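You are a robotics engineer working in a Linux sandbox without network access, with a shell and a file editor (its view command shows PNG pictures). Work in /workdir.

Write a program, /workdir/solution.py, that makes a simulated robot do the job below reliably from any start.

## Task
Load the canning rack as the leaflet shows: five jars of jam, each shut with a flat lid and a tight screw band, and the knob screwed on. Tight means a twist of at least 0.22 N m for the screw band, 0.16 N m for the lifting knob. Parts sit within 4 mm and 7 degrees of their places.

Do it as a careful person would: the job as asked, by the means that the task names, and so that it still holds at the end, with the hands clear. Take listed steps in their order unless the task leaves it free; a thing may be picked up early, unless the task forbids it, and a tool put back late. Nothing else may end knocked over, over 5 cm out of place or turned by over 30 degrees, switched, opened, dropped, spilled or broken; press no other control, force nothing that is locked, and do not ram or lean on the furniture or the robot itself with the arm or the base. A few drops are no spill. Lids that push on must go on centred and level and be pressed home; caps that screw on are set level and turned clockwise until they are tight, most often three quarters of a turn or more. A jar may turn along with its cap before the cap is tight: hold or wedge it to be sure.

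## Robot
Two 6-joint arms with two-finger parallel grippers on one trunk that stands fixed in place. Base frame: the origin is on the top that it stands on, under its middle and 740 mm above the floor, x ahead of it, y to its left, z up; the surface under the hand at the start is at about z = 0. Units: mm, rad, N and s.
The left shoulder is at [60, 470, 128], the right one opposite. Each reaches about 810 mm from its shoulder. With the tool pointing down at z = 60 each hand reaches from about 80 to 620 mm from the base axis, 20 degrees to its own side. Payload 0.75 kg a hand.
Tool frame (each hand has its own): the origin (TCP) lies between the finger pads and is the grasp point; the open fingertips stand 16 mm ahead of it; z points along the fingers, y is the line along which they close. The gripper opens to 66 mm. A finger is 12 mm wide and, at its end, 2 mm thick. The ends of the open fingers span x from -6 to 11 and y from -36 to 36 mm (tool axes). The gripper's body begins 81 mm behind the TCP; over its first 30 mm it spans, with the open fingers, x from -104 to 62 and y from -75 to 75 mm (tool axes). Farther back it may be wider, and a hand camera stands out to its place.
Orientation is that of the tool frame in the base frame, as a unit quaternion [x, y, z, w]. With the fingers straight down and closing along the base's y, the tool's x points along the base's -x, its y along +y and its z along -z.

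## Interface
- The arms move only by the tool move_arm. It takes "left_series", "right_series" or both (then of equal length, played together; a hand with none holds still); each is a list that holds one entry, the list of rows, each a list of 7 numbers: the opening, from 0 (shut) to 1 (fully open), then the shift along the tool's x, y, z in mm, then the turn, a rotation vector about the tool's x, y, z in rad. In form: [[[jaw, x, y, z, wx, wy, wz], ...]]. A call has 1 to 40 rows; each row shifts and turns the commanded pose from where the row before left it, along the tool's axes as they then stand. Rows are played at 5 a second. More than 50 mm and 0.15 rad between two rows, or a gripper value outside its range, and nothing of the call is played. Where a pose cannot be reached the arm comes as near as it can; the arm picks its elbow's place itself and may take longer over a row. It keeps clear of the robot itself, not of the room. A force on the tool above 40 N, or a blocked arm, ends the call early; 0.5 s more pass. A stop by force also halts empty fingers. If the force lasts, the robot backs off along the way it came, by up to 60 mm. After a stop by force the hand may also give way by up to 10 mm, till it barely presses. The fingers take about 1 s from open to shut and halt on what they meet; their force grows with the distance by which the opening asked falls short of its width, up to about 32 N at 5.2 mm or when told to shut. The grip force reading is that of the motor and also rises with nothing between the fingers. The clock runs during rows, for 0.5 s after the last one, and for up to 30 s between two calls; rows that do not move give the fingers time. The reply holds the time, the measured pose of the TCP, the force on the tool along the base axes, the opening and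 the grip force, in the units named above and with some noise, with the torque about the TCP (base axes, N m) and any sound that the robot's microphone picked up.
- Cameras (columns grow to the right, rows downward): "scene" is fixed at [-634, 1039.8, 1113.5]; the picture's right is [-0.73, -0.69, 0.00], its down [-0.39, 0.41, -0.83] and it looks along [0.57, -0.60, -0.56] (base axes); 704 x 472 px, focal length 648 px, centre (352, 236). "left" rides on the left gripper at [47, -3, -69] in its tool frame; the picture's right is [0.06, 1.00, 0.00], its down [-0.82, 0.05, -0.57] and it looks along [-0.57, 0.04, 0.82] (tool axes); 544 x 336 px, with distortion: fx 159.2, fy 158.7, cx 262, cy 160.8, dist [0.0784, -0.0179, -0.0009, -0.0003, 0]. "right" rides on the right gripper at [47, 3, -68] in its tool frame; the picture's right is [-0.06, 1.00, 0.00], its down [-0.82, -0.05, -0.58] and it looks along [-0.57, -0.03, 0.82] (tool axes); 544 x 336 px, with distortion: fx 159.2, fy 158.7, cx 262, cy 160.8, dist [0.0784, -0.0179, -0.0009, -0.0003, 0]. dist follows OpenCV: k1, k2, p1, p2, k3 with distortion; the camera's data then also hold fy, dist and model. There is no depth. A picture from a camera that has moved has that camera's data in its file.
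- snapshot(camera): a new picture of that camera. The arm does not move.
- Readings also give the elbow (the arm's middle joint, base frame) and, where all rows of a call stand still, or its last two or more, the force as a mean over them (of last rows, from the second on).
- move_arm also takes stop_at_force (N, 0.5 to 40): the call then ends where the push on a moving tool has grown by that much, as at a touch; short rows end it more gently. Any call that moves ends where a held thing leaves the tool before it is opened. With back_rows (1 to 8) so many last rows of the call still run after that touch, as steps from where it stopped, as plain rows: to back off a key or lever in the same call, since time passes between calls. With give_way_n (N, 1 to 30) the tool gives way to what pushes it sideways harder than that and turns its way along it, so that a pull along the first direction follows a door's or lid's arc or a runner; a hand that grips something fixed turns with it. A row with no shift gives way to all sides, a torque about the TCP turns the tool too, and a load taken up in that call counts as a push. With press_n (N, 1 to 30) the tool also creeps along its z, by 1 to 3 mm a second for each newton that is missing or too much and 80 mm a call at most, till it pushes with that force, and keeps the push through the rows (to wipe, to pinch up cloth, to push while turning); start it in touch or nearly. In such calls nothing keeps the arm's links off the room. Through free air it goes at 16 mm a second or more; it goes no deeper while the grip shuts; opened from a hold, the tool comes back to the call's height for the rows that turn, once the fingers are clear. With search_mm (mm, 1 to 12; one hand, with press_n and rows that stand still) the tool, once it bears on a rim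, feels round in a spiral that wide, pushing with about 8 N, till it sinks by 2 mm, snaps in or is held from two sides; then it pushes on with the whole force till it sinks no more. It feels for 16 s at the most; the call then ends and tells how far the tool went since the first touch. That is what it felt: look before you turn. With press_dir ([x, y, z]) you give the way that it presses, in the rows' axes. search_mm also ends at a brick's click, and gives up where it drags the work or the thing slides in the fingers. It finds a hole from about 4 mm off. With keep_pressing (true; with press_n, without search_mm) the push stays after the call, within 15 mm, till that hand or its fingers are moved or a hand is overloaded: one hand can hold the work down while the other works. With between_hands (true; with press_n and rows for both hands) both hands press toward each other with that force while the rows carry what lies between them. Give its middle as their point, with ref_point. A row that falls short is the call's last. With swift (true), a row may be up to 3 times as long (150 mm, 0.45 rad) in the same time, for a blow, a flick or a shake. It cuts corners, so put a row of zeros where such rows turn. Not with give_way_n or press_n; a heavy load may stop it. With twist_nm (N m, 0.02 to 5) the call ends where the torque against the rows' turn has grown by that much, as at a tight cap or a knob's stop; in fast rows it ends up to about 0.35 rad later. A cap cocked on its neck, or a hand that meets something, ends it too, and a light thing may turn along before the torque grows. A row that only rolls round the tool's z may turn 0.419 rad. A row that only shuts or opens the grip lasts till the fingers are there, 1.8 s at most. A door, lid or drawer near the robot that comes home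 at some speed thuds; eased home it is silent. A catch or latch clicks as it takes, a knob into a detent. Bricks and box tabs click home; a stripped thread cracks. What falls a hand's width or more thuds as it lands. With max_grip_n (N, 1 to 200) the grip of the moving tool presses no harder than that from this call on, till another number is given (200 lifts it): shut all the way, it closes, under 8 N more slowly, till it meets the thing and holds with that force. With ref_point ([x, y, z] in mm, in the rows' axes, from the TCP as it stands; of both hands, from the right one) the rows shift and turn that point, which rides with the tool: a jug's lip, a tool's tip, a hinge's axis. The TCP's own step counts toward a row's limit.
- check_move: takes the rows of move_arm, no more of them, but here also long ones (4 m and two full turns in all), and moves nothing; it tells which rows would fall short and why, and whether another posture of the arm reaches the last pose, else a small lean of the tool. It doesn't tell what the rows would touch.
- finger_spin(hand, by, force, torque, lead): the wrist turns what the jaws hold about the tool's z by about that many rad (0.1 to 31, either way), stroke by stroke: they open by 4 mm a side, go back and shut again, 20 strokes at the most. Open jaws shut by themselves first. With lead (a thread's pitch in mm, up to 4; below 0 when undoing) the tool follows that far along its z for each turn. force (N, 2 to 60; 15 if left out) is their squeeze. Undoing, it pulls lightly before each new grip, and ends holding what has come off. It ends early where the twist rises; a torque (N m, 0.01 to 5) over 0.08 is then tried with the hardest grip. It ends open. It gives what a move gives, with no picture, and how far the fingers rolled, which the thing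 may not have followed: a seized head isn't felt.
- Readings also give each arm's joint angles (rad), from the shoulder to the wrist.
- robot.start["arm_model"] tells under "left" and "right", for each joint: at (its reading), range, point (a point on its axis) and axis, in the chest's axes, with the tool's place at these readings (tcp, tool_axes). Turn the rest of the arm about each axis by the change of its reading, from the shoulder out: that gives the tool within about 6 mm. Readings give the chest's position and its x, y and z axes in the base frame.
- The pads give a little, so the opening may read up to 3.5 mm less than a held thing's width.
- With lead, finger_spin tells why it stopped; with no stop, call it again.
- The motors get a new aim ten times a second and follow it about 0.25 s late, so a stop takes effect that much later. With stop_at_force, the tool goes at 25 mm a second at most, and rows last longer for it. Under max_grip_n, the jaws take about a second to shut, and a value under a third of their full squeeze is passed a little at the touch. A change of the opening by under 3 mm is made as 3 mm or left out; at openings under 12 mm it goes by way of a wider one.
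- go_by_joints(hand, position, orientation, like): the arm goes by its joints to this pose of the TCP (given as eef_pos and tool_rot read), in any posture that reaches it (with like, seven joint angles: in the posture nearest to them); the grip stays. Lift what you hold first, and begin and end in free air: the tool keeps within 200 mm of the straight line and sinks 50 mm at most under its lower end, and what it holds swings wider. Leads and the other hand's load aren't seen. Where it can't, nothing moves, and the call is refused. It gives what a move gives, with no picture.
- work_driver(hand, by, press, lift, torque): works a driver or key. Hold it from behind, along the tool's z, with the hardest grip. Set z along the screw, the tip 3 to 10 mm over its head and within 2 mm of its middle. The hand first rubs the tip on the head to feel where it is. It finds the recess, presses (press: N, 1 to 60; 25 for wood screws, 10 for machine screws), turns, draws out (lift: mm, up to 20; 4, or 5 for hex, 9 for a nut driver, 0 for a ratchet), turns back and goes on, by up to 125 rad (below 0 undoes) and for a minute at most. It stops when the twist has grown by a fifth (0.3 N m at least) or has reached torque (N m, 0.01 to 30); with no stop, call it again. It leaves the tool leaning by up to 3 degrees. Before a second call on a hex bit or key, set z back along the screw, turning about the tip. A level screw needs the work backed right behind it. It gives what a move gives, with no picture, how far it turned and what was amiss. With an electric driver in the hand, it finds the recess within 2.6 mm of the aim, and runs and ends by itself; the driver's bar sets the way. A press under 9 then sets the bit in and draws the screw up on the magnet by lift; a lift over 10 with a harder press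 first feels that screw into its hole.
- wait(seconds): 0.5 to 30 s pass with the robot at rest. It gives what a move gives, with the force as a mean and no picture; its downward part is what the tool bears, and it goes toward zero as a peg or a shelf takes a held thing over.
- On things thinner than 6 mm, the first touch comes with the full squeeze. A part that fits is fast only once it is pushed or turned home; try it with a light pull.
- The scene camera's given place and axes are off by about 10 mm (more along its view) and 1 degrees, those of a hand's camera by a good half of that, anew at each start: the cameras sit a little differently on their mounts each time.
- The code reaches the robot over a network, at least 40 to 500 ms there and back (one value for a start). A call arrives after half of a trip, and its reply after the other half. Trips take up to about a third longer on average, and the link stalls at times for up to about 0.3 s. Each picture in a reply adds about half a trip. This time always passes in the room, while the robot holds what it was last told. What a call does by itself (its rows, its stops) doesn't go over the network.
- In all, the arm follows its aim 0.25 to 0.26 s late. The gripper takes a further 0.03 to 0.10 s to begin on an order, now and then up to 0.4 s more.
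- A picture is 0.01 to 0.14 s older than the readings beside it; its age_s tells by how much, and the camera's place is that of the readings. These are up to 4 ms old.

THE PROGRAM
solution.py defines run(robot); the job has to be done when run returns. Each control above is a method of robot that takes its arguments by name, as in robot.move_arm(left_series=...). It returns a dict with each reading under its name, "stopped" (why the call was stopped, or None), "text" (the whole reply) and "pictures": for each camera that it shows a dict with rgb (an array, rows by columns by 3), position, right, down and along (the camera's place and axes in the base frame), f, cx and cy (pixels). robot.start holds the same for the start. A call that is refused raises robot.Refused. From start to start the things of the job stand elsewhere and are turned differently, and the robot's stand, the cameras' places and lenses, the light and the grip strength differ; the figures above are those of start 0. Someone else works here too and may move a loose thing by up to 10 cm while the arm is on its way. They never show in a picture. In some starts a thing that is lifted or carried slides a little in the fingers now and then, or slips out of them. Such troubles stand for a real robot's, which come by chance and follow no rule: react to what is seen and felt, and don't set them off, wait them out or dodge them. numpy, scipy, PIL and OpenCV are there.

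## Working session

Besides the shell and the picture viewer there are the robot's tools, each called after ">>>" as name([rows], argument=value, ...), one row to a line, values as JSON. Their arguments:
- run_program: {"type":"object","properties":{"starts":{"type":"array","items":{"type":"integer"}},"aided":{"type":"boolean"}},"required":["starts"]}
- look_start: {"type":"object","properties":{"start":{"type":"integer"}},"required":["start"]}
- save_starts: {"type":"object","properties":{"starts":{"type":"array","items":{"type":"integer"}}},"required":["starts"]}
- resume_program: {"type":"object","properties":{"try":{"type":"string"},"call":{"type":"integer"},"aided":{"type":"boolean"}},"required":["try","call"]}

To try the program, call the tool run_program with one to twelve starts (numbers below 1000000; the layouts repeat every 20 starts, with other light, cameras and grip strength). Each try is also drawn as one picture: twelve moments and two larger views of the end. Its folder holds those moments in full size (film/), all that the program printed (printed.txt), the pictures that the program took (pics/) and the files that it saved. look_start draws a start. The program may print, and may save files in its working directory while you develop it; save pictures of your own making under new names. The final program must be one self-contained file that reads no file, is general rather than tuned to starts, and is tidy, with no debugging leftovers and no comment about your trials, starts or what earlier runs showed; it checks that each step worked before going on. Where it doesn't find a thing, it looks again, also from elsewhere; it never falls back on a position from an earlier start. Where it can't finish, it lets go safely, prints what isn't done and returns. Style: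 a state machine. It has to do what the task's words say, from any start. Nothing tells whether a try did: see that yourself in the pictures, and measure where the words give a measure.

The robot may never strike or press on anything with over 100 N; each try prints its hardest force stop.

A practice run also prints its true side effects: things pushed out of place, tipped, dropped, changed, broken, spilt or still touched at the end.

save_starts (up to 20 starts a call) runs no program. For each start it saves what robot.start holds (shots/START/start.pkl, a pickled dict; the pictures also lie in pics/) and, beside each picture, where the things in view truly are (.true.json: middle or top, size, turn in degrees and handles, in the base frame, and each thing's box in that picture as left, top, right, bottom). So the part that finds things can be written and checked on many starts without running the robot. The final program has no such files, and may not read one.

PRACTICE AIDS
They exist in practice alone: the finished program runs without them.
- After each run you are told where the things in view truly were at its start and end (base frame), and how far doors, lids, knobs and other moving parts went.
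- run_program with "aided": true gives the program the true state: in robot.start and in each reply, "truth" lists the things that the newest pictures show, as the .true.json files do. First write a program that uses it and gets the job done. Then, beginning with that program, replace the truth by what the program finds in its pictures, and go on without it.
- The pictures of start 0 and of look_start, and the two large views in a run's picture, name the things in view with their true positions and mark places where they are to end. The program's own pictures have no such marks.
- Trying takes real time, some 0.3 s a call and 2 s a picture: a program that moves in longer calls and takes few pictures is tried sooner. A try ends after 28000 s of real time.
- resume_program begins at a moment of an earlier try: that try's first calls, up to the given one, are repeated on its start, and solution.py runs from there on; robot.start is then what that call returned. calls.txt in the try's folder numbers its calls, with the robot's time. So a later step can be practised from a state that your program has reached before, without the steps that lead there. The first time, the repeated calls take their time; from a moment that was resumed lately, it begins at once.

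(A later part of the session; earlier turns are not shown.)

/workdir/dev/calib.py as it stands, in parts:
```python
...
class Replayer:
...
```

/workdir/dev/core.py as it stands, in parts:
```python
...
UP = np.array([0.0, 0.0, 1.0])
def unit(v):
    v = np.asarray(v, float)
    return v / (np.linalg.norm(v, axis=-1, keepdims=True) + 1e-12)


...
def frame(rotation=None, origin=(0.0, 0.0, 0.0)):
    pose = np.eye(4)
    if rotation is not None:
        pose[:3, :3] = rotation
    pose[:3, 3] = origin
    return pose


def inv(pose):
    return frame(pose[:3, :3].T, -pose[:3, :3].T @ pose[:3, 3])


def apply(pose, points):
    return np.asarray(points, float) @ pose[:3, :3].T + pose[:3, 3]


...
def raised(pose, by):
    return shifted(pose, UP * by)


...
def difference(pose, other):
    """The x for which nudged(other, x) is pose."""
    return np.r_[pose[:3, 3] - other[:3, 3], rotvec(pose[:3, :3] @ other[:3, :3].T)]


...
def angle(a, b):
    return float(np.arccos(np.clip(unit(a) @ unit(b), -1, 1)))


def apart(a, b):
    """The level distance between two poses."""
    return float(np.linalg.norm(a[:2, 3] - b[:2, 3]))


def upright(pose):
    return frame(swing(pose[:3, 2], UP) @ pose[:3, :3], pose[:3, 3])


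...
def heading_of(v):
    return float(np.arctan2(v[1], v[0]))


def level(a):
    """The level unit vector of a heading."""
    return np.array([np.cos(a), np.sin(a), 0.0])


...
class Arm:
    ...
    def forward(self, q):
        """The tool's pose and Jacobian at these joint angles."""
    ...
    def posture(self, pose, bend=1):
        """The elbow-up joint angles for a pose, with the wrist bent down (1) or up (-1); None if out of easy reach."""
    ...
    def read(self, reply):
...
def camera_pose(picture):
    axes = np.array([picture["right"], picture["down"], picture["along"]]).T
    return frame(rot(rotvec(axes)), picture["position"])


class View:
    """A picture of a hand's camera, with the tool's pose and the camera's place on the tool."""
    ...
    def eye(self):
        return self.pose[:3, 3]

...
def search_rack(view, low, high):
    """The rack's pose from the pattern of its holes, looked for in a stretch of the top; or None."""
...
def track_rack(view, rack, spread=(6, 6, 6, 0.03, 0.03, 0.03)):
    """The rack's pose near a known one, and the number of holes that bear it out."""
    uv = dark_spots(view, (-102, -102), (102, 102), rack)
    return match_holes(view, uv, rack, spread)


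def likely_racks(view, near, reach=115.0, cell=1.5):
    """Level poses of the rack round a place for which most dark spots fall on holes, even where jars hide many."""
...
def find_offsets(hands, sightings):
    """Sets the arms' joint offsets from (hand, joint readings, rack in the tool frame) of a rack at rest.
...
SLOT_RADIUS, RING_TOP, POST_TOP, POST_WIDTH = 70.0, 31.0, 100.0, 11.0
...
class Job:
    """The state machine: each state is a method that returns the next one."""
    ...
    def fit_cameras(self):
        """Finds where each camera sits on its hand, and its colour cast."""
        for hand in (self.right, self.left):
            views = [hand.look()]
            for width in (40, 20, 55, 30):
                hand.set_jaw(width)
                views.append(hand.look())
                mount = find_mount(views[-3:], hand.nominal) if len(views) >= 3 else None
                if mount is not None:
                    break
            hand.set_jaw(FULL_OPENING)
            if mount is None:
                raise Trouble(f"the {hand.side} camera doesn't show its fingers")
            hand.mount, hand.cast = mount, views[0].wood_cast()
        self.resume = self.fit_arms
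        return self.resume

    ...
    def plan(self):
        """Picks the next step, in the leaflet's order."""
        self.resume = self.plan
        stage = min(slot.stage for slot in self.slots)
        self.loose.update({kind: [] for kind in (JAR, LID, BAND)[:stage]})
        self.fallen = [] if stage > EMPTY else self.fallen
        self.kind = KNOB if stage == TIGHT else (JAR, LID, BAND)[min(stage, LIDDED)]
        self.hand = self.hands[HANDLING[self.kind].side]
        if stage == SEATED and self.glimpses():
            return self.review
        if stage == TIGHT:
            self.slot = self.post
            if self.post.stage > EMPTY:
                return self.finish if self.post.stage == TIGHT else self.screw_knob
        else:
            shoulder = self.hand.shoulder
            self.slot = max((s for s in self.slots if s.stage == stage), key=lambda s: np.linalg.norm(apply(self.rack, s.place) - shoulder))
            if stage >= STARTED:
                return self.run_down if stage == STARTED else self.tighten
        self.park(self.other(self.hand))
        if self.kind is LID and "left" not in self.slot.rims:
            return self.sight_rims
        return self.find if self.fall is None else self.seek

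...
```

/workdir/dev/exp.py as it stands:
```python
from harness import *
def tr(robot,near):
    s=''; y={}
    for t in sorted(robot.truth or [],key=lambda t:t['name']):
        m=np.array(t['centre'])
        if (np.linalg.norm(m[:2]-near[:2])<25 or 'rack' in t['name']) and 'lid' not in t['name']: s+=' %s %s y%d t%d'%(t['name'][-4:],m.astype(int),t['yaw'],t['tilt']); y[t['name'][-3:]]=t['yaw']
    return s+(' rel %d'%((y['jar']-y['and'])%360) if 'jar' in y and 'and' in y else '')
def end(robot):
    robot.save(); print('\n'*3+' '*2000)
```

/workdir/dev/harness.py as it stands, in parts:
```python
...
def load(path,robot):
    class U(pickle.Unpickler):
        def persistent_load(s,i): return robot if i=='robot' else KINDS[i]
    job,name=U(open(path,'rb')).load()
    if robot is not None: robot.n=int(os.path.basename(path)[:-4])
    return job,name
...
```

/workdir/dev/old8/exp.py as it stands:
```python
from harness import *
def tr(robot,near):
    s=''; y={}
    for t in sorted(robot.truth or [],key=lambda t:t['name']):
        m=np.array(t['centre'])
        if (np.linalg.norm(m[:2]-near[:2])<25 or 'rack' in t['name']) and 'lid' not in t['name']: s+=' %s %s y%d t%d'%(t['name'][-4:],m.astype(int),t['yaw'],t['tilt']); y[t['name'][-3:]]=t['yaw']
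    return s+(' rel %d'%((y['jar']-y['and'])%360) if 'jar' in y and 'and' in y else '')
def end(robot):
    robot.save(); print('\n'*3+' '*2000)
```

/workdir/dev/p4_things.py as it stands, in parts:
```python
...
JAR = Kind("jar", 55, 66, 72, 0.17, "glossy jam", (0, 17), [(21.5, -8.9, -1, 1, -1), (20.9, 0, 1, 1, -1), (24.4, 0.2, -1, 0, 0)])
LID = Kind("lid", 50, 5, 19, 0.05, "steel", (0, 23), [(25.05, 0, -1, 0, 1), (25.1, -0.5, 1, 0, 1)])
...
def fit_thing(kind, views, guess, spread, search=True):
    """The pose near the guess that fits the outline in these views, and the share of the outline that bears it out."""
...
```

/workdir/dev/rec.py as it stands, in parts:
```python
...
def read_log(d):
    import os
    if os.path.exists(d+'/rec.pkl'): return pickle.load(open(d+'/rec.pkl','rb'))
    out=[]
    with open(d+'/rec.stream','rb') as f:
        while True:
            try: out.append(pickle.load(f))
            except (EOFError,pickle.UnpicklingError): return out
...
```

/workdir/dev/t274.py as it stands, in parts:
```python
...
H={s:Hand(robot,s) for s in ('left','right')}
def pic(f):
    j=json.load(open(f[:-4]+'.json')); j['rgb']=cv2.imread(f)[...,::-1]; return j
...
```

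View /workdir/runs/052_start274/film.png

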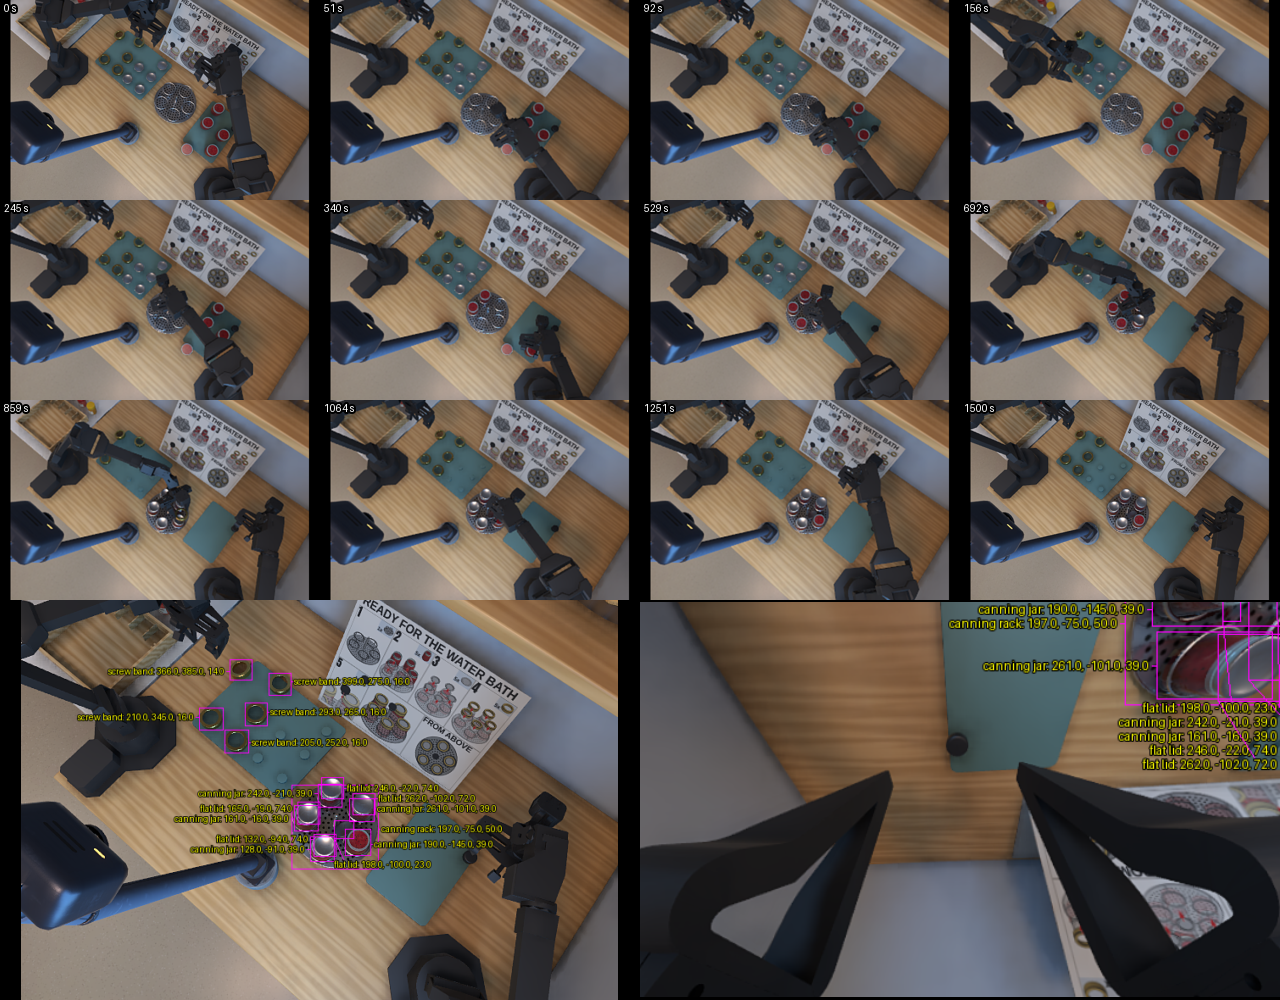

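```bash
cd /workdir && cat > /tmp/mont.py <<'EOF'
import sys,cv2,glob,numpy as np
d=sys.argv[1]; cols=int(sys.argv[2]); sc=float(sys.argv[3]); ims=[]
for n in sys.argv[4:]:
    f=[g for g in glob.glob(f'{d}/pics/{int(n):03d}_*.png')][0]
    im=cv2.imread(f); im=(255*(im/255)**.75).astype(np.uint8)[:250,110:434]
    im=cv2.resize(im,None,fx=sc,fy=sc,interpolation=cv2.INTER_CUBIC); cv2.putText(im,f.split('/')[-1][:-4],(3,14),0,.5,(0,255,255),1); ims.append(im)
while len(ims)%cols: ims.append(ims[0]*0)
cv2.imwrite('v/a.png',np.vstack([np.hstack(ims[i:i+cols]) for i in range(0,len(ims),cols)]))
EOF
python3 /tmp/mont.py runs/052_start274 5 0.95 313 318 322 326 330 333 336 338 347 349 360 364 378 391 396 413 418 422 437 443; grep -n snapshot runs/052_start274/calls.txt | awk '{printf "%s(%s) ",$1,$2}' | sed 's/[0-9]*://g' | fold -w 4000 | cut -c700-2400
```

```text
.7) 218(362.9) 220(365.9) 222(368.0) 230(377.6) 232(381.6) 243(396.9) 245(401.1) 247(404.2) 256(414.9) 258(419.7) 269(435.9) 273(446.0) 277(450.1) 281(453.7) 285(458.7) 289(463.9) 292(469.0) 294(475.1) 296(478.0) 305(489.5) 307(495.5) 317(508.8) 321(520.0) 334(541.1) 346(562.3) 351(574.5) 367(601.8) 372(613.8) 376(619.3) 390(645.2) 395(657.1) 399(662.6) 408(674.8) 418(693.7) 421(699.2) 423(701.9) 432(713.4) 434(719.5) 442(730.4) 444(733.5) 446(736.5) 454(746.8) 456(752.9) 465(765.1) 467(768.0) 469(770.3) 475(778.6) 477(783.5) 486(795.5) 488(797.5) 490(800.5) 498(810.6) 500(815.9) 509(827.7) 511(831.3) 514(838.3) 516(840.2) 523(848.8) 525(857.0) 531(865.8) 534(868.1) 549(900.2) 581(957.4) 584(963.3) 586(965.6) 594(975.3) 596(984.0) 605(996.2) 608(998.6) 623(1029.3) 627(1034.7) 657(1089.0) 661(1094.0) 664(1099.6) 667(1101.8) 669(1106.2) 671(1112.1) 673(1117.6) 675(1120.6) 677(1123.5) 679(1126.5) 681(1130.2) 683(1135.5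) 685(1143.9) 688(1150.9) 690(1156.8) 692(1159.9) 694(1163.4) 696(1168.4) 698(1174.4) 700(1187.7) 705(1199.2) 707(1202.5) 709(1205.6) 711(1208.6) 713(1212.4) 715(1217.9) 717(1226.6) 720(1233.5) 722(1239.4) 724(1242.8) 726(1246.3) 728(1251.5) 730(1257.6) 732(1270.7) 737(1281.6) 739(1284.6) 741(1287.5) 743(1290.4) 745(1294.1) 747(1299.4) 749(1307.9) 752(1314.6) 754(1320.2) 756(1323.4) 758(1326.8) 760(1334.6) 762(1340.4) 764(1353.8) 769(1365.0) 771(1367.9) 773(1370.9) 775(1373.8) 777(1377.5) 779(1382.7) 781(1391.2) 784(1398.4) 786(1404.4) 788(1407.9) 790(1411.6) 792(1416.5) 794(1422.8) 796(1435.3) 798(1439.1) 800(1442.9) 802(1446.6) 804(1453.5) 809(1464.4) 811(1467.3) 813(1470.2) 815(1473.7) 817(1477.7) 819(1483.1) 821(1491.7) 
```

View /workdir/v/a.png

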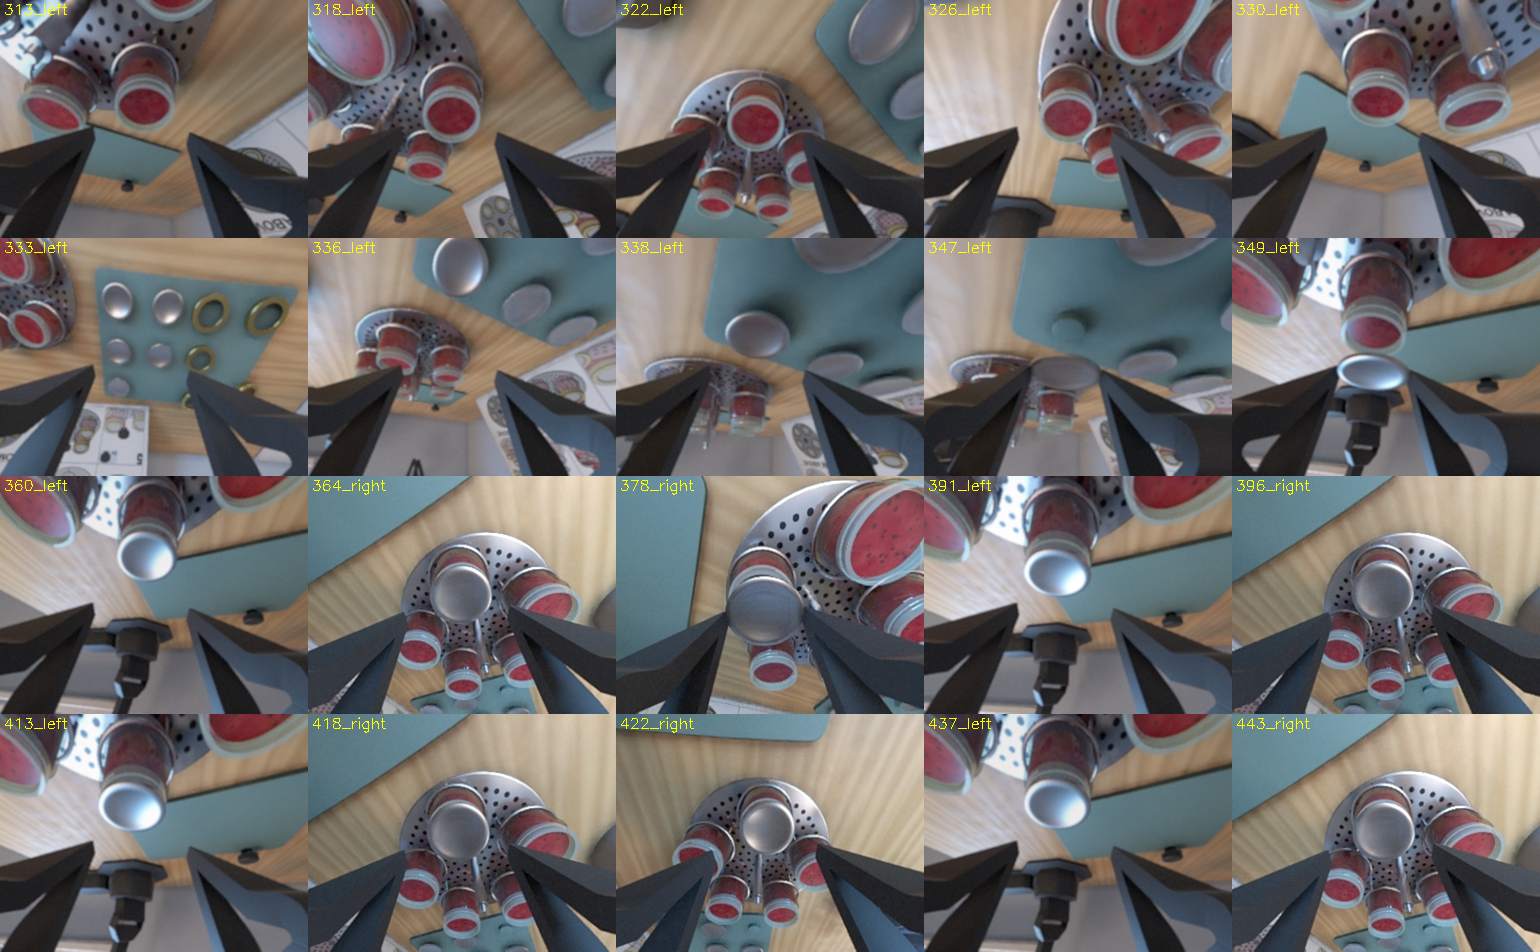

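```bash
cd /workdir && cat > dev/t274d.py <<'EOF'
from t274 import *
import io,contextlib
S,M=pickle.load(open('/tmp/s274.pkl','rb'))
for s in H: H[s].mount=M[s]
sg=[(H[s],q,seen) for n,s,q,seen,t in S if 130<=n<=150]
with contextlib.redirect_stdout(io.StringIO()): rack,ag=find_offsets([H['left'],H['right']],sg)
def view(n):
    f=glob.glob(D+f'{n:03d}_*.png')[0]; s='left' if 'left' in f else 'right'; h=H[s]; p=pic(f); tool=camera_pose(p)@inv(h.nominal)
    q=h.posture(tool); v=View(p,h.forward(q+h.offsets)[0],h.mount,66.); return v,h
if __name__=='__main__':
    v,h=view(309); 
    best=max((track_rack(v,g,(4,4,1.5,.006,.006,.03)) for g in likely_racks(v,np.array([200,-60.]))),key=lambda r:r[1]); R=best[0]; print('right rack',R[:3,3],heading_of(R[:3,0]),best[1])
    rims=[frame(origin=apply(R,SLOT_RADIUS*level(np.pi/2+i*2*np.pi/5)+JAR.top*UP)) for i in range(5)]
    for n in (313,318,322,326,330):
        v,h=view(n); g=min(rims,key=lambda r:apart(r,v.tool)); 
        best=max((track_rack(v,k,(4,4,4,.02,.02,.03)) for k in [R]+likely_racks(v,R[:2,3],30)),key=lambda r:r[1])
        a,qa=fit_thing(JAR,[v],g,[2.5,2.5,1.5,.01,.01]); b,qb=fit_thing(JAR,[v],a,[5,5,5,.05,.05])
        print(n,g[:3,3],'rack',difference(best[0],R),best[1],'rim',difference(a,g)[:5],'%.2f'%qa,'free',difference(b,g)[:5],'%.2f'%qb, 'lean',v.tool[:3,2])
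    g=min(rims,key=lambda r:apart(r,view(360)[0].tool))
    for n in (349,360,391,413,437,467,364,396,418,443):
        v,h=view(n); k=JAR if n==349 else LID; gg=raised(g,2.5*(k is LID))
        a,qa=fit_thing(k,[v],gg,[6,6,.5,.01,.01]); print(n,h.side,difference(a,gg)[:5],'%.2f'%qa)
EOF
python3 dev/t274d.py; sed -n 1,175p dev/p4_things.py
```

```text
right rack [202.76 -69.8    0.06] -1.9752939393137976 44
313 [266.97 -97.5   72.12] rack [ 1.62 -2.74  2.11  0.02  0.    0.  ] 31 rim [ 2.16 -3.11  1.66  0.03 -0.  ] 0.98 free [ 2.07 -2.93  1.98  0.03 -0.  ] 0.98 lean [ 0.11 -0.29 -0.95]
318 [248.71 -17.26  72.25] rack [ 1.09 -2.9   0.69  0.01  0.    0.01] 44 rim [ 0.86 -3.33  1.69  0.02  0.01] 0.84 free [ 0.69 -3.1   2.24  0.04  0.01] 0.84 lean [ 0.09 -0.13 -0.99]
322 [166.76  -9.84  72.12] rack [ 1.57 -3.33  1.11  0.01  0.01  0.  ] 43 rim [ 2.48 -5.79  1.3   0.01  0.01] 0.93 free [ 2.4  -5.62  1.86  0.02  0.03] 0.92 lean [ 0.  0. -1.]
326 [134.37 -85.48  71.9 ] rack [ 2.67 -3.29  2.14  0.02  0.    0.  ] 55 rim [ 2.41 -5.37  1.81  0.02  0.01] 0.89 free [ 2.39 -4.81  2.83  0.04  0.01] 0.86 lean [ 0.03 -0.16 -0.99]
330 [ 196.31 -139.66   71.91] rack [ 3.42 -2.85  2.05  0.02  0.    0.01] 31 rim [ 5.95 -2.85  0.62  0.03  0.01] 0.96 free [ 5.75 -2.59  0.96  0.03  0.01] 0.92 lean [ 0.27 -0.38 -0.89]
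349 left [ 3.19 -3.7   0.74  0.   -0.  ] 0.71
360 left [ 2.01 -2.5   1.08  0.   -0.  ] 0.70
391 left [ 0.98 -5.46  0.51 -0.   -0.01] 0.57
413 left [ 0.9  -4.55  0.57  0.   -0.  ] 0.59
437 left [ 1.63 -4.5   0.89  0.    0.  ] 0.61
467 left [ 1.4  -5.64  0.78  0.   -0.01] 0.57
364 right [-0.71  0.77  1.33  0.02 -0.01] 0.54
396 right [-0.91 -0.98  1.26  0.02 -0.01] 0.57
418 right [-1.78 -0.99  1.37  0.02 -0.  ] 0.49
443 right [-1.1  -0.68  1.4   0.02 -0.01] 0.59

# ---------------------------------------------------------------- jars, lids, bands and the knob

RADIAL = np.array([level(a) for a in np.linspace(0, 2 * np.pi, 72, endpoint=False)])
OPPONENT = np.array([[0.17, 1.0, 0.35], [0.17, -1.0, 0.35], [0.17, 0.0, -0.7]])
MAT_TOP = 8.0
FAR_SIDE = 540.0  # beyond it stand the leaflet, with its pictures of the things, and maybe a wall


class Kind:
    """A round thing. Its pose has the origin in the middle of its top and z up its axis.

    Each ring of its outline is (radius, height, side, inner, tint). Side 1 is the arc toward the
    camera and -1 the far one; an inner ring is seen against what lies inside it; tint is 1 where the
    kind's colour is on the thing's own side of the ring and -1 where it is on the other.
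    """

    def __init__(self, name, width, height, top, slant, colour, face, rings):
        self.name, self.width, self.height, self.top, self.slant = name, width, height, top, slant
        self.colour, self.face, self.rings = colour, face, np.array(rings, float)

    def outline(self, view, pose):
        """Points of the outline that the view shows, their pixels, the way into the thing and their tints."""
        eye = apply(inv(pose), view.eye)
        radius, height, side, inner, _ = self.rings.T[:, :, None]
        points = radius[..., None] * RADIAL + height[..., None] * UP
        sight = unit(eye - points)
        shown = (sight * RADIAL).sum(2) * side > 0.03
        for k in np.flatnonzero(inner):
            passing = points + sight * ((height[k] - height) / sight[..., 2])[..., None]
            blocked = (inner > 0) & (np.hypot(passing[..., 0], passing[..., 1]) > radius[k] - 0.3)
            blocked[k] = False
            shown &= ~blocked
        ring, place = np.nonzero(shown)
        points, inward = points[shown], RADIAL[place] * (2 * inner[ring] - 1)
        uv = view.project(points, pose)
        normals = unit(view.project(points + np.cross(UP, inward), pose) - uv)[:, ::-1] * [1, -1]
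        normals *= np.sign(((view.project(points + inward, pose) - uv) * normals).sum(1))[:, None]
        clear = view.shows(uv - 3 * normals) & view.shows(uv)
        return points[clear], uv[clear], normals[clear], self.rings[ring[clear], 4]


JAR = Kind("jar", 55, 66, 72, 0.17, "glossy jam", (0, 17), [(21.5, -8.9, -1, 1, -1), (20.9, 0, 1, 1, -1), (24.4, 0.2, -1, 0, 0)])
LID = Kind("lid", 50, 5, 19, 0.05, "steel", (0, 23), [(25.05, 0, -1, 0, 1), (25.1, -0.5, 1, 0, 1)])
BAND = Kind("band", 57, 15, 21, 0.15, "gold", (21, 28), [(28.6, -0.5, -1, 0, 1), (20.5, -0.5, 1, 1, 1), (28.1, -15.8, 1, 0, 1)])
KNOB = Kind("knob", 32, 26, 26, 0.05, "black", (0, 14), [(15.7, -2.2, -1, 0, 1), (15.7, -13.6, 1, 0, 1)])
SEAL = Kind("upturned lid", 50, 4, 10, 0.15, "jam", (20, 27), [(25.05, -1.5, -1, 0, 1), (25.1, -3, 1, 0, 1), (21.2, -1.5, 1, 1, 1)])
CUP = Kind("upturned band", 57, 15, 21, 0.15, "gold", (21, 28),
           [(28.2, -0.3, -1, 0, 1), (26.2, 0, 1, 1, 1), (20.5, -14.5, -1, 1, 1), (20.5, -14.5, 1, 1, 1), (28.6, -15, 1, 0, 1)])
UPTURNED = {LID: SEAL, BAND: CUP}
LYING = {KNOB: 1.71, JAR: np.pi / 2}  # the tilt of one that rests on its side
MIDDLE = {KNOB: 7.0, JAR: 33.0}  # how far below its top a fallen one is gripped


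def hull(*rings):
    """Points of a convex round part, from its (radius, height) rings."""
    return np.vstack([radius * RADIAL[::3] + height * UP for radius, height in rings])


KNOB_PARTS = [hull((13.5, 0), (15.5, -2), (15.5, -12), (8, -17)), hull((8, -17), (8, -26))]  # head and stem
JAR_PARTS = [hull((24.5, -63)), hull((24.5, -62), (24.5, -16)), hull((24.5, -15), (24.5, 0)), hull((20, -4))]  # foot, jam, neck, mouth


def colour_edges(view, uv, normals, reach):
    """Where the colour first leaves the background's, along each normal; and whether it does so clearly."""
    for span, softness in ((reach, 12.0), (1.0, 1e3)):
        places, steps = across(uv, normals, span)
        colours = sample(view.rgb, places) @ OPPONENT
        gap = np.linalg.norm(colours - colours[:, :3].mean(1, keepdims=True), axis=2)
        offsets, rise = steepest(gap * softness / (gap + softness), steps, span)
        uv = uv + offsets[:, None] * normals
    return uv, rise > 3.0


def search_outline(kind, views, guess, spread):
    """The nudge of the guess, out of many random ones, that lays the outline on the strongest edges."""
    draws, middle, scatter = np.random.default_rng(0), np.zeros(6), np.diag(spread ** 2)
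    for gap in (4.0, 3.0, 2.5, 2.0, 1.5):
        tries = draws.multivariate_normal(middle, scatter, 250)
        turns = Rotation.from_rotvec(tries[:, 3:]).as_matrix() @ guess[:3, :3]
        scores = -0.004 * ((tries / spread) ** 2).sum(1)
        for view in views:
            points, _, normals, tints = kind.outline(view, nudged(guess, middle))
            uv = view.project(points @ turns.transpose(0, 2, 1) + (guess[:3, 3] + tries[:, :3])[:, None])
            within, without = uv + gap * normals, uv - gap * normals
            contrast = np.linalg.norm((sample(view.rgb, within) - sample(view.rgb, without)) @ OPPONENT, axis=2)
            colour = view.colours[kind.colour]
            marks = contrast / (contrast + 20) + 0.5 * tints * (sample(colour, within) - sample(colour, without))
            scores += marks.sum(1) / max(len(points), 20) / len(views)
        best = tries[np.argsort(-scores)[:20]]
        middle, scatter = best.mean(0), 1.5 * np.cov(best.T) + np.diag((0.04 * spread) ** 2)
    return middle


def fit_thing(kind, views, guess, spread, search=True):
    """The pose near the guess that fits the outline in these views, and the share of the outline that bears it out."""
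    spread = np.r_[spread, 1e-6]
    x = search_outline(kind, views, guess, spread) if search else np.zeros(6)

    def misfit(x):
        pose = nudged(guess, x)
        return np.concatenate([((view.project(points, pose) - uv) * normals).sum(1) for view, points, uv, normals in edges])

    for reach in (3, 2, 1.5):
        edges, count = [], 0
        for view in views:
            points, uv, normals, _ = kind.outline(view, nudged(guess, x))
            uv, clear = colour_edges(view, uv, normals, reach)
            edges.append((view, points[clear], uv[clear], normals[clear]))
            count += len(points)
        if count < 25:
            return guess, 0.0
        x = fit(misfit, x, spread, 0.25 * reach, 3)
    return nudged(guess, x), float((np.abs(misfit(x)) < 0.7).sum() / max(count, 45))


def fit_standing(kind, view, guess, spread, slant):
    """Fits a thing that may stand tilted. One view can feign a tilt, so an upright fit goes first if it is as good."""
    straight = fit_thing(kind, [view], upright(guess), [spread, spread, spread, 0.02, 0.02])
    tilted = fit_thing(kind, [view], guess, [spread, spread, spread, slant, slant])
    return tilted if tilted[1] > straight[1] + 0.04 and angle(tilted[0][:3, 2], UP) < 0.55 else straight


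def dark_edges(view, middle):
    """Seen from above round a place: cells whose sum over a shape is the length of its outline that is dark within."""
    shade, seen, _ = view.plan(np.log(view.grey + 5), middle - 36, middle + 35.5, middle[2], 1.0)
    slopes = np.array(np.gradient(blur(shade, 1.2))) * seen
    slopes /= np.linalg.norm(slopes, axis=0) + 0.03
    return np.gradient(slopes[0], axis=0) + np.gradient(slopes[1], axis=1)


def tilted_axes(tilt, way):
    """The axes of a thing whose top is tilted toward a heading."""
    return rot(tilt * np.cross(UP, level(way)))


def paint(parts, pose, eye, middle, size):
    """Seen from above round a place: for each cell, the number (from 1) of the part that the eye sees there, or 0."""
    shape = np.zeros((size, size), np.uint8)
    sights = [apply(pose, part) - eye for part in parts]
    for k in np.argsort([-np.linalg.norm(rays.mean(0)) for rays in sights]):
        cells = (eye + sights[k] * (middle[2] - eye[2]) / sights[k][:, 2:] - middle + size / 2)[:, 1::-1]
        cv2.fillConvexPoly(shape, cv2.convexHull((16 * cells).astype(np.int32)), int(k) + 1, shift=4)
    return shape


def best_rest(match, middle, depth, starts, spread, rounds):
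    """The pose that matches best, and how well, by a random search from each (tilt, way); its middle lies at this depth."""
    def pose_of(x):
        return reaching(tilted_axes(*x[3:]), -depth * UP, middle + x[:3])

    draws, fits = np.random.default_rng(0), []
    for tilt, way in starts:
        x = np.array([0, 0, 0, tilt, way])
        for width in np.geomspace(1, 0.1, rounds):
            x = max([x, *(x + width * np.array(spread) * draws.normal(size=(30, 5)))], key=lambda v: match(pose_of(v)))
        fits.append((pose_of(x), match(pose_of(x)) - 0.01 * tilt))
    return max(fits, key=lambda f: f[1])


def fit_knob(views, middle):
    """The pose of the knob near a place, whichever way up it rests, and the share of its outline that shows there."""
    patches, several = [(view.eye, dark_edges(view, middle)) for view in views], len(views) > 1

    def match(pose):
        shapes = [(paint(KNOB_PARTS, pose, eye, middle, len(edges)) > 0, edges) for eye, edges in patches]
        return np.mean([edges[shape].sum() / (3.8 * np.sqrt(shape.sum() + 50)) for shape, edges in shapes])

    starts = [(0, 0), (np.pi, 0), *product((1.1, LYING[KNOB]), np.arange(0, 6, np.pi / 4))]
    return best_rest(match, middle, 10, starts, [5, 5, 4 * several, 0, 0.4], 24 if several else 4)


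def jar_marks(view, middle):
    """Seen from above round a place: how each cell speaks for the background and for each part of a jar."""
    jam, seen, _ = view.plan(view.colours["glossy jam"], middle - 60, middle + 59.5, middle[2], 1.0)
```

```bash
cd /workdir && cat > dev/t274e.py <<'EOF'
import sys; sys.path.insert(0,'/workdir/dev')
from rec import read_log
import numpy as np
for run in sys.argv[1:]:
    log=read_log('runs/'+run); seen=None
    for name,k,r in log[1:]:
        if name=='snapshot' and k['tag'] in('inspect',) and r.get('truth'):
            T=r['truth']; T=T['things'] if isinstance(T,dict) else T
            jars=[t for t in T if t['name']=='canning jar']; out=[]
            for t in T:
                if t['name']=='flat lid' and t['centre'][2]>60 and jars:
                    j=min(jars,key=lambda j:np.linalg.norm(np.subtract(j['centre'][:2],t['centre'][:2])))
                    d=np.subtract(t['centre'],j['centre'])
                    if np.hypot(*d[:2])<20: out.append((tuple(int(v) for v in j['centre'][:2]),tuple(int(v) for v in d)))
            if out: print(k['n'],k['camera'],out)
EOF
python3 dev/t274e.py 056_start274 056_start275 | cut -c1-200
```

```text
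239 left [((199, -119), (0, 0, 33))]
263 left [((199, -119), (0, 0, 33)), ((269, -76), (0, 0, 33))]
287 left [((199, -119), (0, 0, 33)), ((269, -76), (0, 0, 33)), ((137, -68), (0, 1, 33))]
310 left [((199, -119), (0, 0, 33)), ((269, -76), (0, 0, 33)), ((137, -68), (0, 1, 33)), ((249, 3), (0, 0, 33))]
331 left [((199, -119), (0, 0, 33)), ((269, -76), (0, 0, 33)), ((166, 7), (0, 1, 33)), ((137, -68), (0, 1, 33)), ((249, 3), (0, 0, 33))]
357 left [((200, -118), (-1, 0, 33)), ((269, -76), (0, 0, 33)), ((166, 7), (0, 1, 33)), ((137, -68), (0, 1, 33)), ((249, 3), (0, 0, 33))]
384 left [((200, -118), (-1, 0, 33)), ((269, -76), (0, 0, 33)), ((166, 7), (0, 1, 33)), ((137, -68), (0, 1, 33)), ((249, 3), (0, 0, 33))]
412 left [((200, -118), (-1, 0, 33)), ((269, -76), (0, 0, 33)), ((166, 7), (0, 1, 33)), ((137, -68), (0, 0, 33)), ((249, 3), (0, 0, 33))]
439 left [((200, -118), (-1, 0, 33)), ((269, -76), (0, 0, 33)), ((166, 7), (0, 1, 33)), ((137, -68), (0, 0, 33)), ((248, 2), (0, 0, 33))]
466 left [((200, -118), (-1, -1, 33)), ((269, -76), (0, 0, 33)), ((166, 6), (0, 0, 33)), ((137, -68), (0, -1, 33)), ((248, 2), (0, 0, 33))]
245 left [((196, -106), (0, -1, 33))]
268 left [((196, -106), (0, -1, 33)), ((268, -66), (0, 1, 33))]
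297 left [((136, -50), (1, -1, 33)), ((196, -106), (0, -1, 33)), ((268, -66), (0, 1, 33))]
326 left [((136, -50), (1, -1, 33)), ((196, -106), (0, -1, 33)), ((253, 14), (-1, 1, 33)), ((268, -66), (0, 1, 33))]
346 left [((136, -50), (1, -1, 33)), ((196, -106), (0, -1, 33)), ((171, 23), (1, 0, 33)), ((253, 14), (-1, 1, 33)), ((268, -66), (0, 1, 33))]
374 left [((136, -50), (1, -1, 33)), ((196, -107), (-1, 0, 33)), ((171, 23), (1, 0, 33)), ((253, 14), (-1, 1, 33)), ((268, -66), (0, 1, 33))]
402 left [((136, -50), (1, -1, 33)), ((196, -107), (-1, 0, 33)), ((171, 23), (1, 0, 33)), ((253, 14), (-1, 1, 33)), ((267, -65), (0, 1, 33))]
430 left [((137, -52), (0, 0, 33)), ((196, -107), (-1, 0, 33)), ((171, 23), (1, 0, 33)), ((253, 14), (-1, 1, 33)), ((267, -65), (0, 1, 33))]
455 left [((137, -52), (0, 0, 33)), ((196, -107), (-1, 0, 33)), ((171, 23), (1, 0, 33)), ((253, 12), (0, 0, 33)), ((267, -65), (0, 1, 33))]
483 left [((137, -52), (0, 0, 33)), ((196, -107), (-1, 0, 33)), ((172, 22), (0, 0, 33)), ((253, 12), (0, 0, 33)), ((267, -65), (0, 1, 33))]
```

```bash
cd /workdir && python3 /tmp/mont.py runs/052_start274 5 0.95 472 481 483 492 496 504 506 515 520 526 528 537 541 549 552 561 566 568 575 577
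cat > dev/t274f.py <<'EOF'
from t274d import *
v,h=view(309); R=max((track_rack(v,g,(4,4,1.5,.006,.006,.03)) for g in likely_racks(v,np.array([200,-60.]))),key=lambda r:r[1])[0]
rims=[frame(origin=apply(R,SLOT_RADIUS*level(np.pi/2+i*2*np.pi/5)+JAR.top*UP)) for i in range(5)]
L={}
for n in (313,318,322,326,330):
    v,h=view(n); i=min(range(5),key=lambda i:apart(rims[i],v.tool)); L[i]=upright(fit_thing(JAR,[v],rims[i],[2.5,2.5,1.5,.01,.01])[0])
for a,b in ((349,360),(483,492),(506,515),(528,537),(552,561)):
    v,h=view(a); i=min(range(5),key=lambda i:apart(rims[i],v.tool)); r,q=fit_thing(JAR,[v],L[i],[3,3,1,.01,.01])
    own=copy(v); own.tool=np.eye(4); lean=angle(v.tool[:3,2],-UP)
    g=inv(v.tool)@frame(origin=apply(v.tool,[1.5,0,11.5])); held,qh=fit_thing(LID,[own],g,[3,.5,2,.03,.08])
    print(a,i,'rim again',difference(r,L[i])[:3],'%.2f'%q,'held',held[:3,3],held[:3,2],'%.2f'%qh,'lid over rim',(v.tool@held)[:3,3]-L[i][:3,3],'x axis',v.tool[:3,0])
    v,h=view(b); s,q=fit_thing(LID,[v],raised(L[i],2.5),[4,4,.5,.01,.01]); print('   ',b,difference(s,raised(L[i],2.5))[:3],'%.2f'%q,unit(v.eye-s[:3,3]))
EOF
python3 dev/t274f.py
```

```text
349 4 rim again [-2.54 -0.13  0.84] 0.75 held [ 2.34 -0.25 14.23] [-0.52 -0.03 -0.85] 0.72 lid over rim [-0.15 -0.83 31.91] x axis [ 0.29  0.79 -0.54]
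    360 [-3.74  0.64  0.89] 0.69 [0.26 0.63 0.73]
483 0 rim again [ 0.29 -0.2  -0.92] 0.62 held [ 0.77  0.09 12.22] [-0.37 -0.03 -0.93] 0.77 lid over rim [-2.52  0.67 32.4 ] x axis [-0.33  0.87 -0.36]
    492 [-0.95  4.26  1.89] 0.57 [-0.16  0.54  0.82]
506 3 rim again [0.21 0.25 1.08] 0.39 held [ 2.18  0.32 14.65] [-0.22  0.03 -0.97] 0.64 lid over rim [-2.2   1.19 30.07] x axis [-0.49  0.83 -0.26]
    515 [ 3.38 -1.84  1.94] 0.59 [-0.26  0.44  0.86]
528 1 rim again [-0.21 -0.26  1.01] 0.37 held [ 1.38 -0.25 11.54] [-0.09 -0.02 -1.  ] 0.62 lid over rim [ 6.35 -1.1  33.1 ] x axis [-0.39  0.92 -0.08]
    537 [ 4.27 -1.21  1.24] 0.57 [-0.15  0.37  0.92]
552 2 rim again [0.01 0.36 1.39] 0.35 held [ 2.65  0.09 11.97] [-0.06 -0.01 -1.  ] 0.52 lid over rim [ 5.07 -2.04 30.35] x axis [-0.59  0.8  -0.1 ]
    561 [-1.66  2.9   0.33] 0.45 [-0.2   0.31  0.93]
```

View /workdir/v/a.png

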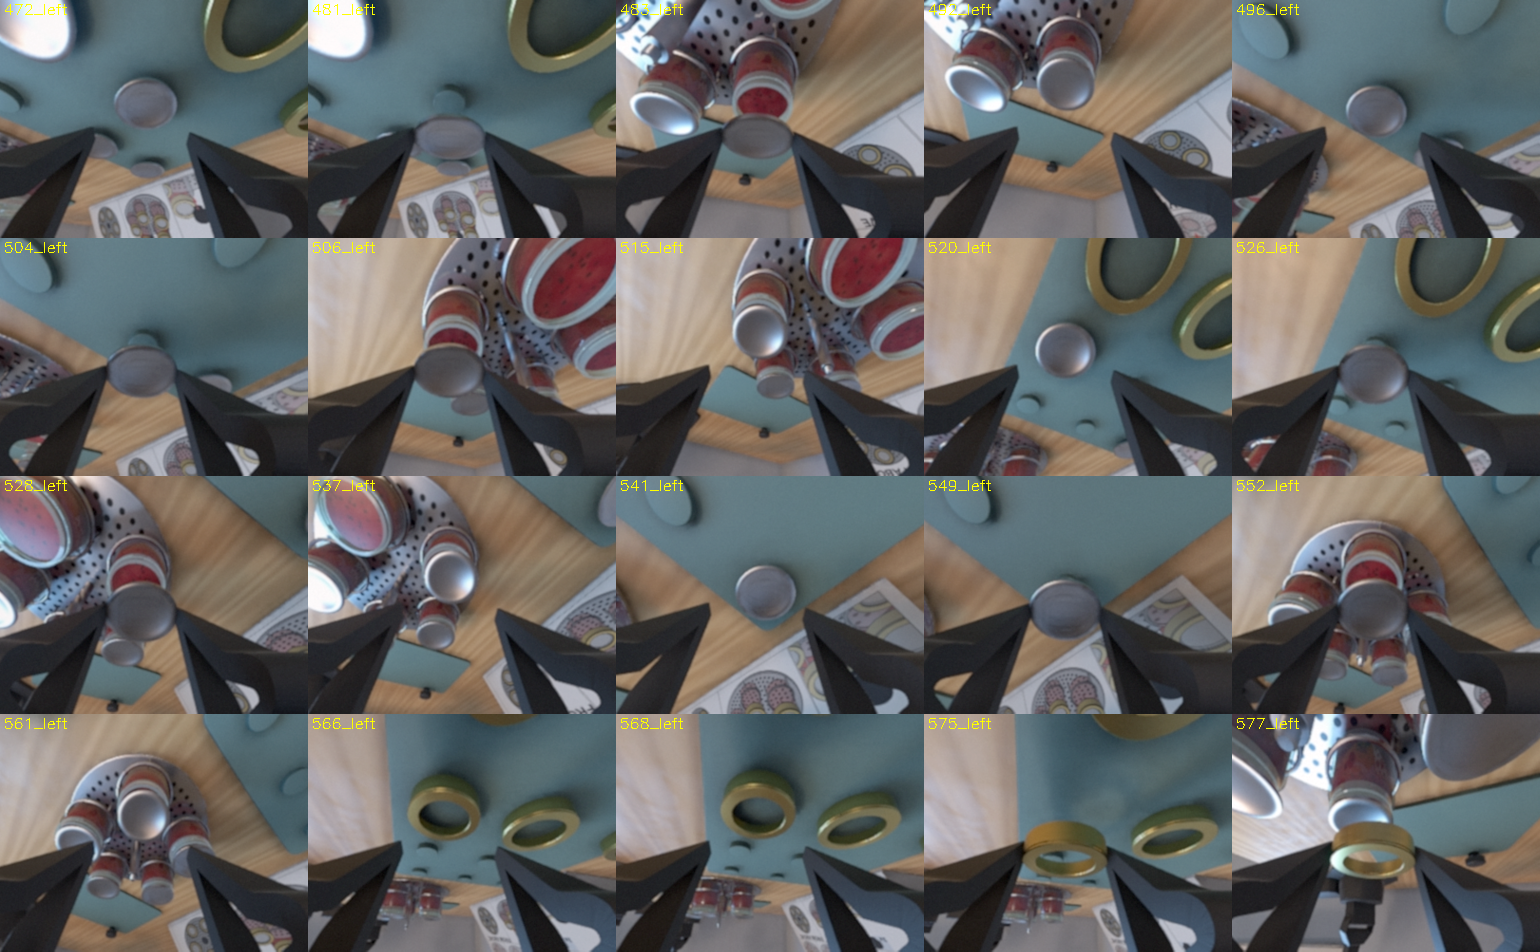

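```bash
cd /workdir && cat dev/calib.py; ls runs/*/rec.stream | wc -l; ls -la runs/056_start274/rec.stream runs/042_start237/rec.stream; ls runs/056_start274/ck | head -5
```

```text
"""dev: replays the first states of a run without checkpoints, to get its calibration; gives calibrated views"""
from exp import *
from rec import read_log
import io,contextlib
class Replayer:
    Refused=RuntimeError
    def __init__(s,log): s.log=log; s.start=log[0][2]; s.i=0
    def __getattr__(s,name):
        def g(**k):
            s.i+=1; assert s.log[s.i][0]==name,(s.i,name,s.log[s.i][0]); return s.log[s.i][2]
        return g
def cal(d):
    p='/workdir/runs/'+d+'/cal.pkl'
    if not os.path.exists(p):
        import glob
        cks=sorted(glob.glob('/workdir/runs/'+d+'/ck/*.pkl'),key=lambda f:int(f.split('/')[-1][:-4]))
        if cks: job,_=load(cks[-1],None)
        else:
            job=Job(Replayer(read_log('/workdir/runs/'+d))); s=job.fit_cameras
            with contextlib.redirect_stdout(io.StringIO()):
                while s!=job.plan: s=job.step(s)
        pickle.dump(({k:(h.offsets,h.mount,getattr(h,'cast',np.zeros(2))) for k,h in job.hands.items()},job.rack),open(p,'wb'))
    return pickle.load(open(p,'rb'))
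def cviews(d,pred):
    c,rack=cal(d); log=read_log('/workdir/runs/'+d); job=Job(Replayer(log)); job.rack=rack; out=[]
    for k,h in job.hands.items(): h.offsets,h.mount,h.cast=c[k]
    for name,k,r in log[1:]:
        if name=='snapshot':
            if pred(k,r):
                h=job.hands[k['camera']]; v=View(r['pictures'][h.side],h.pose,h.mount,h.width,h.cast); v.raw=r['pictures'][h.side]['rgb']; v.n=k['n']; v.tag=k['tag']; v.truth=r.get('truth'); v.side=h.side; v.run=d; out.append(v)
        elif 'time' in r:
            for h in job.hands.values(): h.read(r)
    return job,out
38
-rw-r--r-- 1 agent agent 79988588 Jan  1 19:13 runs/042_start237/rec.stream
-rw-r--r-- 1 agent agent 81603656 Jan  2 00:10 runs/056_start274/rec.stream
000.pkl
012.pkl
034.pkl
056.pkl
058.pkl
```

```bash
cd /workdir && cat > dev/sightset.py <<'EOF'
from calib import *
import glob
out={}
for p in sorted(glob.glob('/workdir/runs/*/rec.stream')):
    d=p.split('/')[-2]
    if os.path.getsize(p)<2e7: continue
    try:
        log=read_log('/workdir/runs/'+d)
        if log[1][1]['tag']!='fit_cameras': continue
        cks=sorted(glob.glob('/workdir/runs/'+d+'/ck/*.pkl'),key=lambda f:int(f.split('/')[-1][:-4]))
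        n0=next(k['n'] for name,k,r in log[1:] if k['tag']=='sight_rims')
        J,_=load([c for c in cks if int(c.split('/')[-1][:-4])<=n0][-1],None)
    except Exception as e: print(d,'skip',repr(e)[:60]); continue
    job=Job(Replayer(log)); fitS,valS=[],[]
    for k,h in job.hands.items(): h.offsets,h.mount=J.hands[k].offsets,J.hands[k].mount
    for name,k,r in log[1:]:
        if name=='snapshot':
            h=job.hands[k['camera']]
            if k['tag']=='fit_arms' or (k['tag'] in('sight_rims','inspect','place') and n0-60<k['n']<n0+20):
                v=View(r['pictures'][h.side],h.pose,h.mount,h.width)
                if k['tag']=='fit_arms':
                    v.tool=h.forward(h.q)[0]; R=search_rack(v,(120,-220),(540,140))
                    if R is not None and track_rack(v,R)[1]>=70: fitS.append((h.side,h.q.copy(),inv(v.pose)@R))
                else:
                    R,c=track_rack(v,J.rack,(5,5,4,.03,.03,.03)); R,c=track_rack(v,R,(5,5,4,.03,.03,.03))
                    if c>=28: valS.append((h.side,h.q.copy(),inv(v.pose)@R))
        elif 'time' in r:
            for h in job.hands.values(): h.read(r)
    st={k:v for k,v in log[0][2].items() if k!='pictures'}; st['pictures']={s:{k:v for k,v in p.items() if k!='rgb'} for s,p in log[0][2]['pictures'].items()}
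    out[d]=(st,{k:h.mount for k,h in job.hands.items()},fitS,valS); print(d,len(fitS),[s[0][0] for s in valS].count('l'),len(valS),flush=True)
    del log
pickle.dump(out,open('/workdir/dev/sights.pkl','wb'))
EOF
cd dev && time python3 sightset.py 2>&1 | tail -45 | tr '\n' ';'
```

```text
017_start1001 skip StopIteration();017_start1005 skip StopIteration();017_start67 skip StopIteration();027_start163 skip StopIteration();027_start166 skip StopIteration();041_start141 10 4 8;041_start143 10 4 10;041_start145 20 5 10;041_start146 10 4 8;042_start237 10 5 9;042_start238 10 4 8;042_start239 10 3 5;042_start244 10 4 8;042_start246 10 4 7;042_start247 10 4 8;042_start249 10 4 8;042_start250 10 4 6;042_start251 10 3 7;042_start253 10 4 7;042_start254 10 2 6;042_start256 10 4 9;044_start263 skip StopIteration();056_start274 10 1 5;056_start275 10 5 9;
real	1m49.860s
user	1m43.658s
sys	0m3.582s
```

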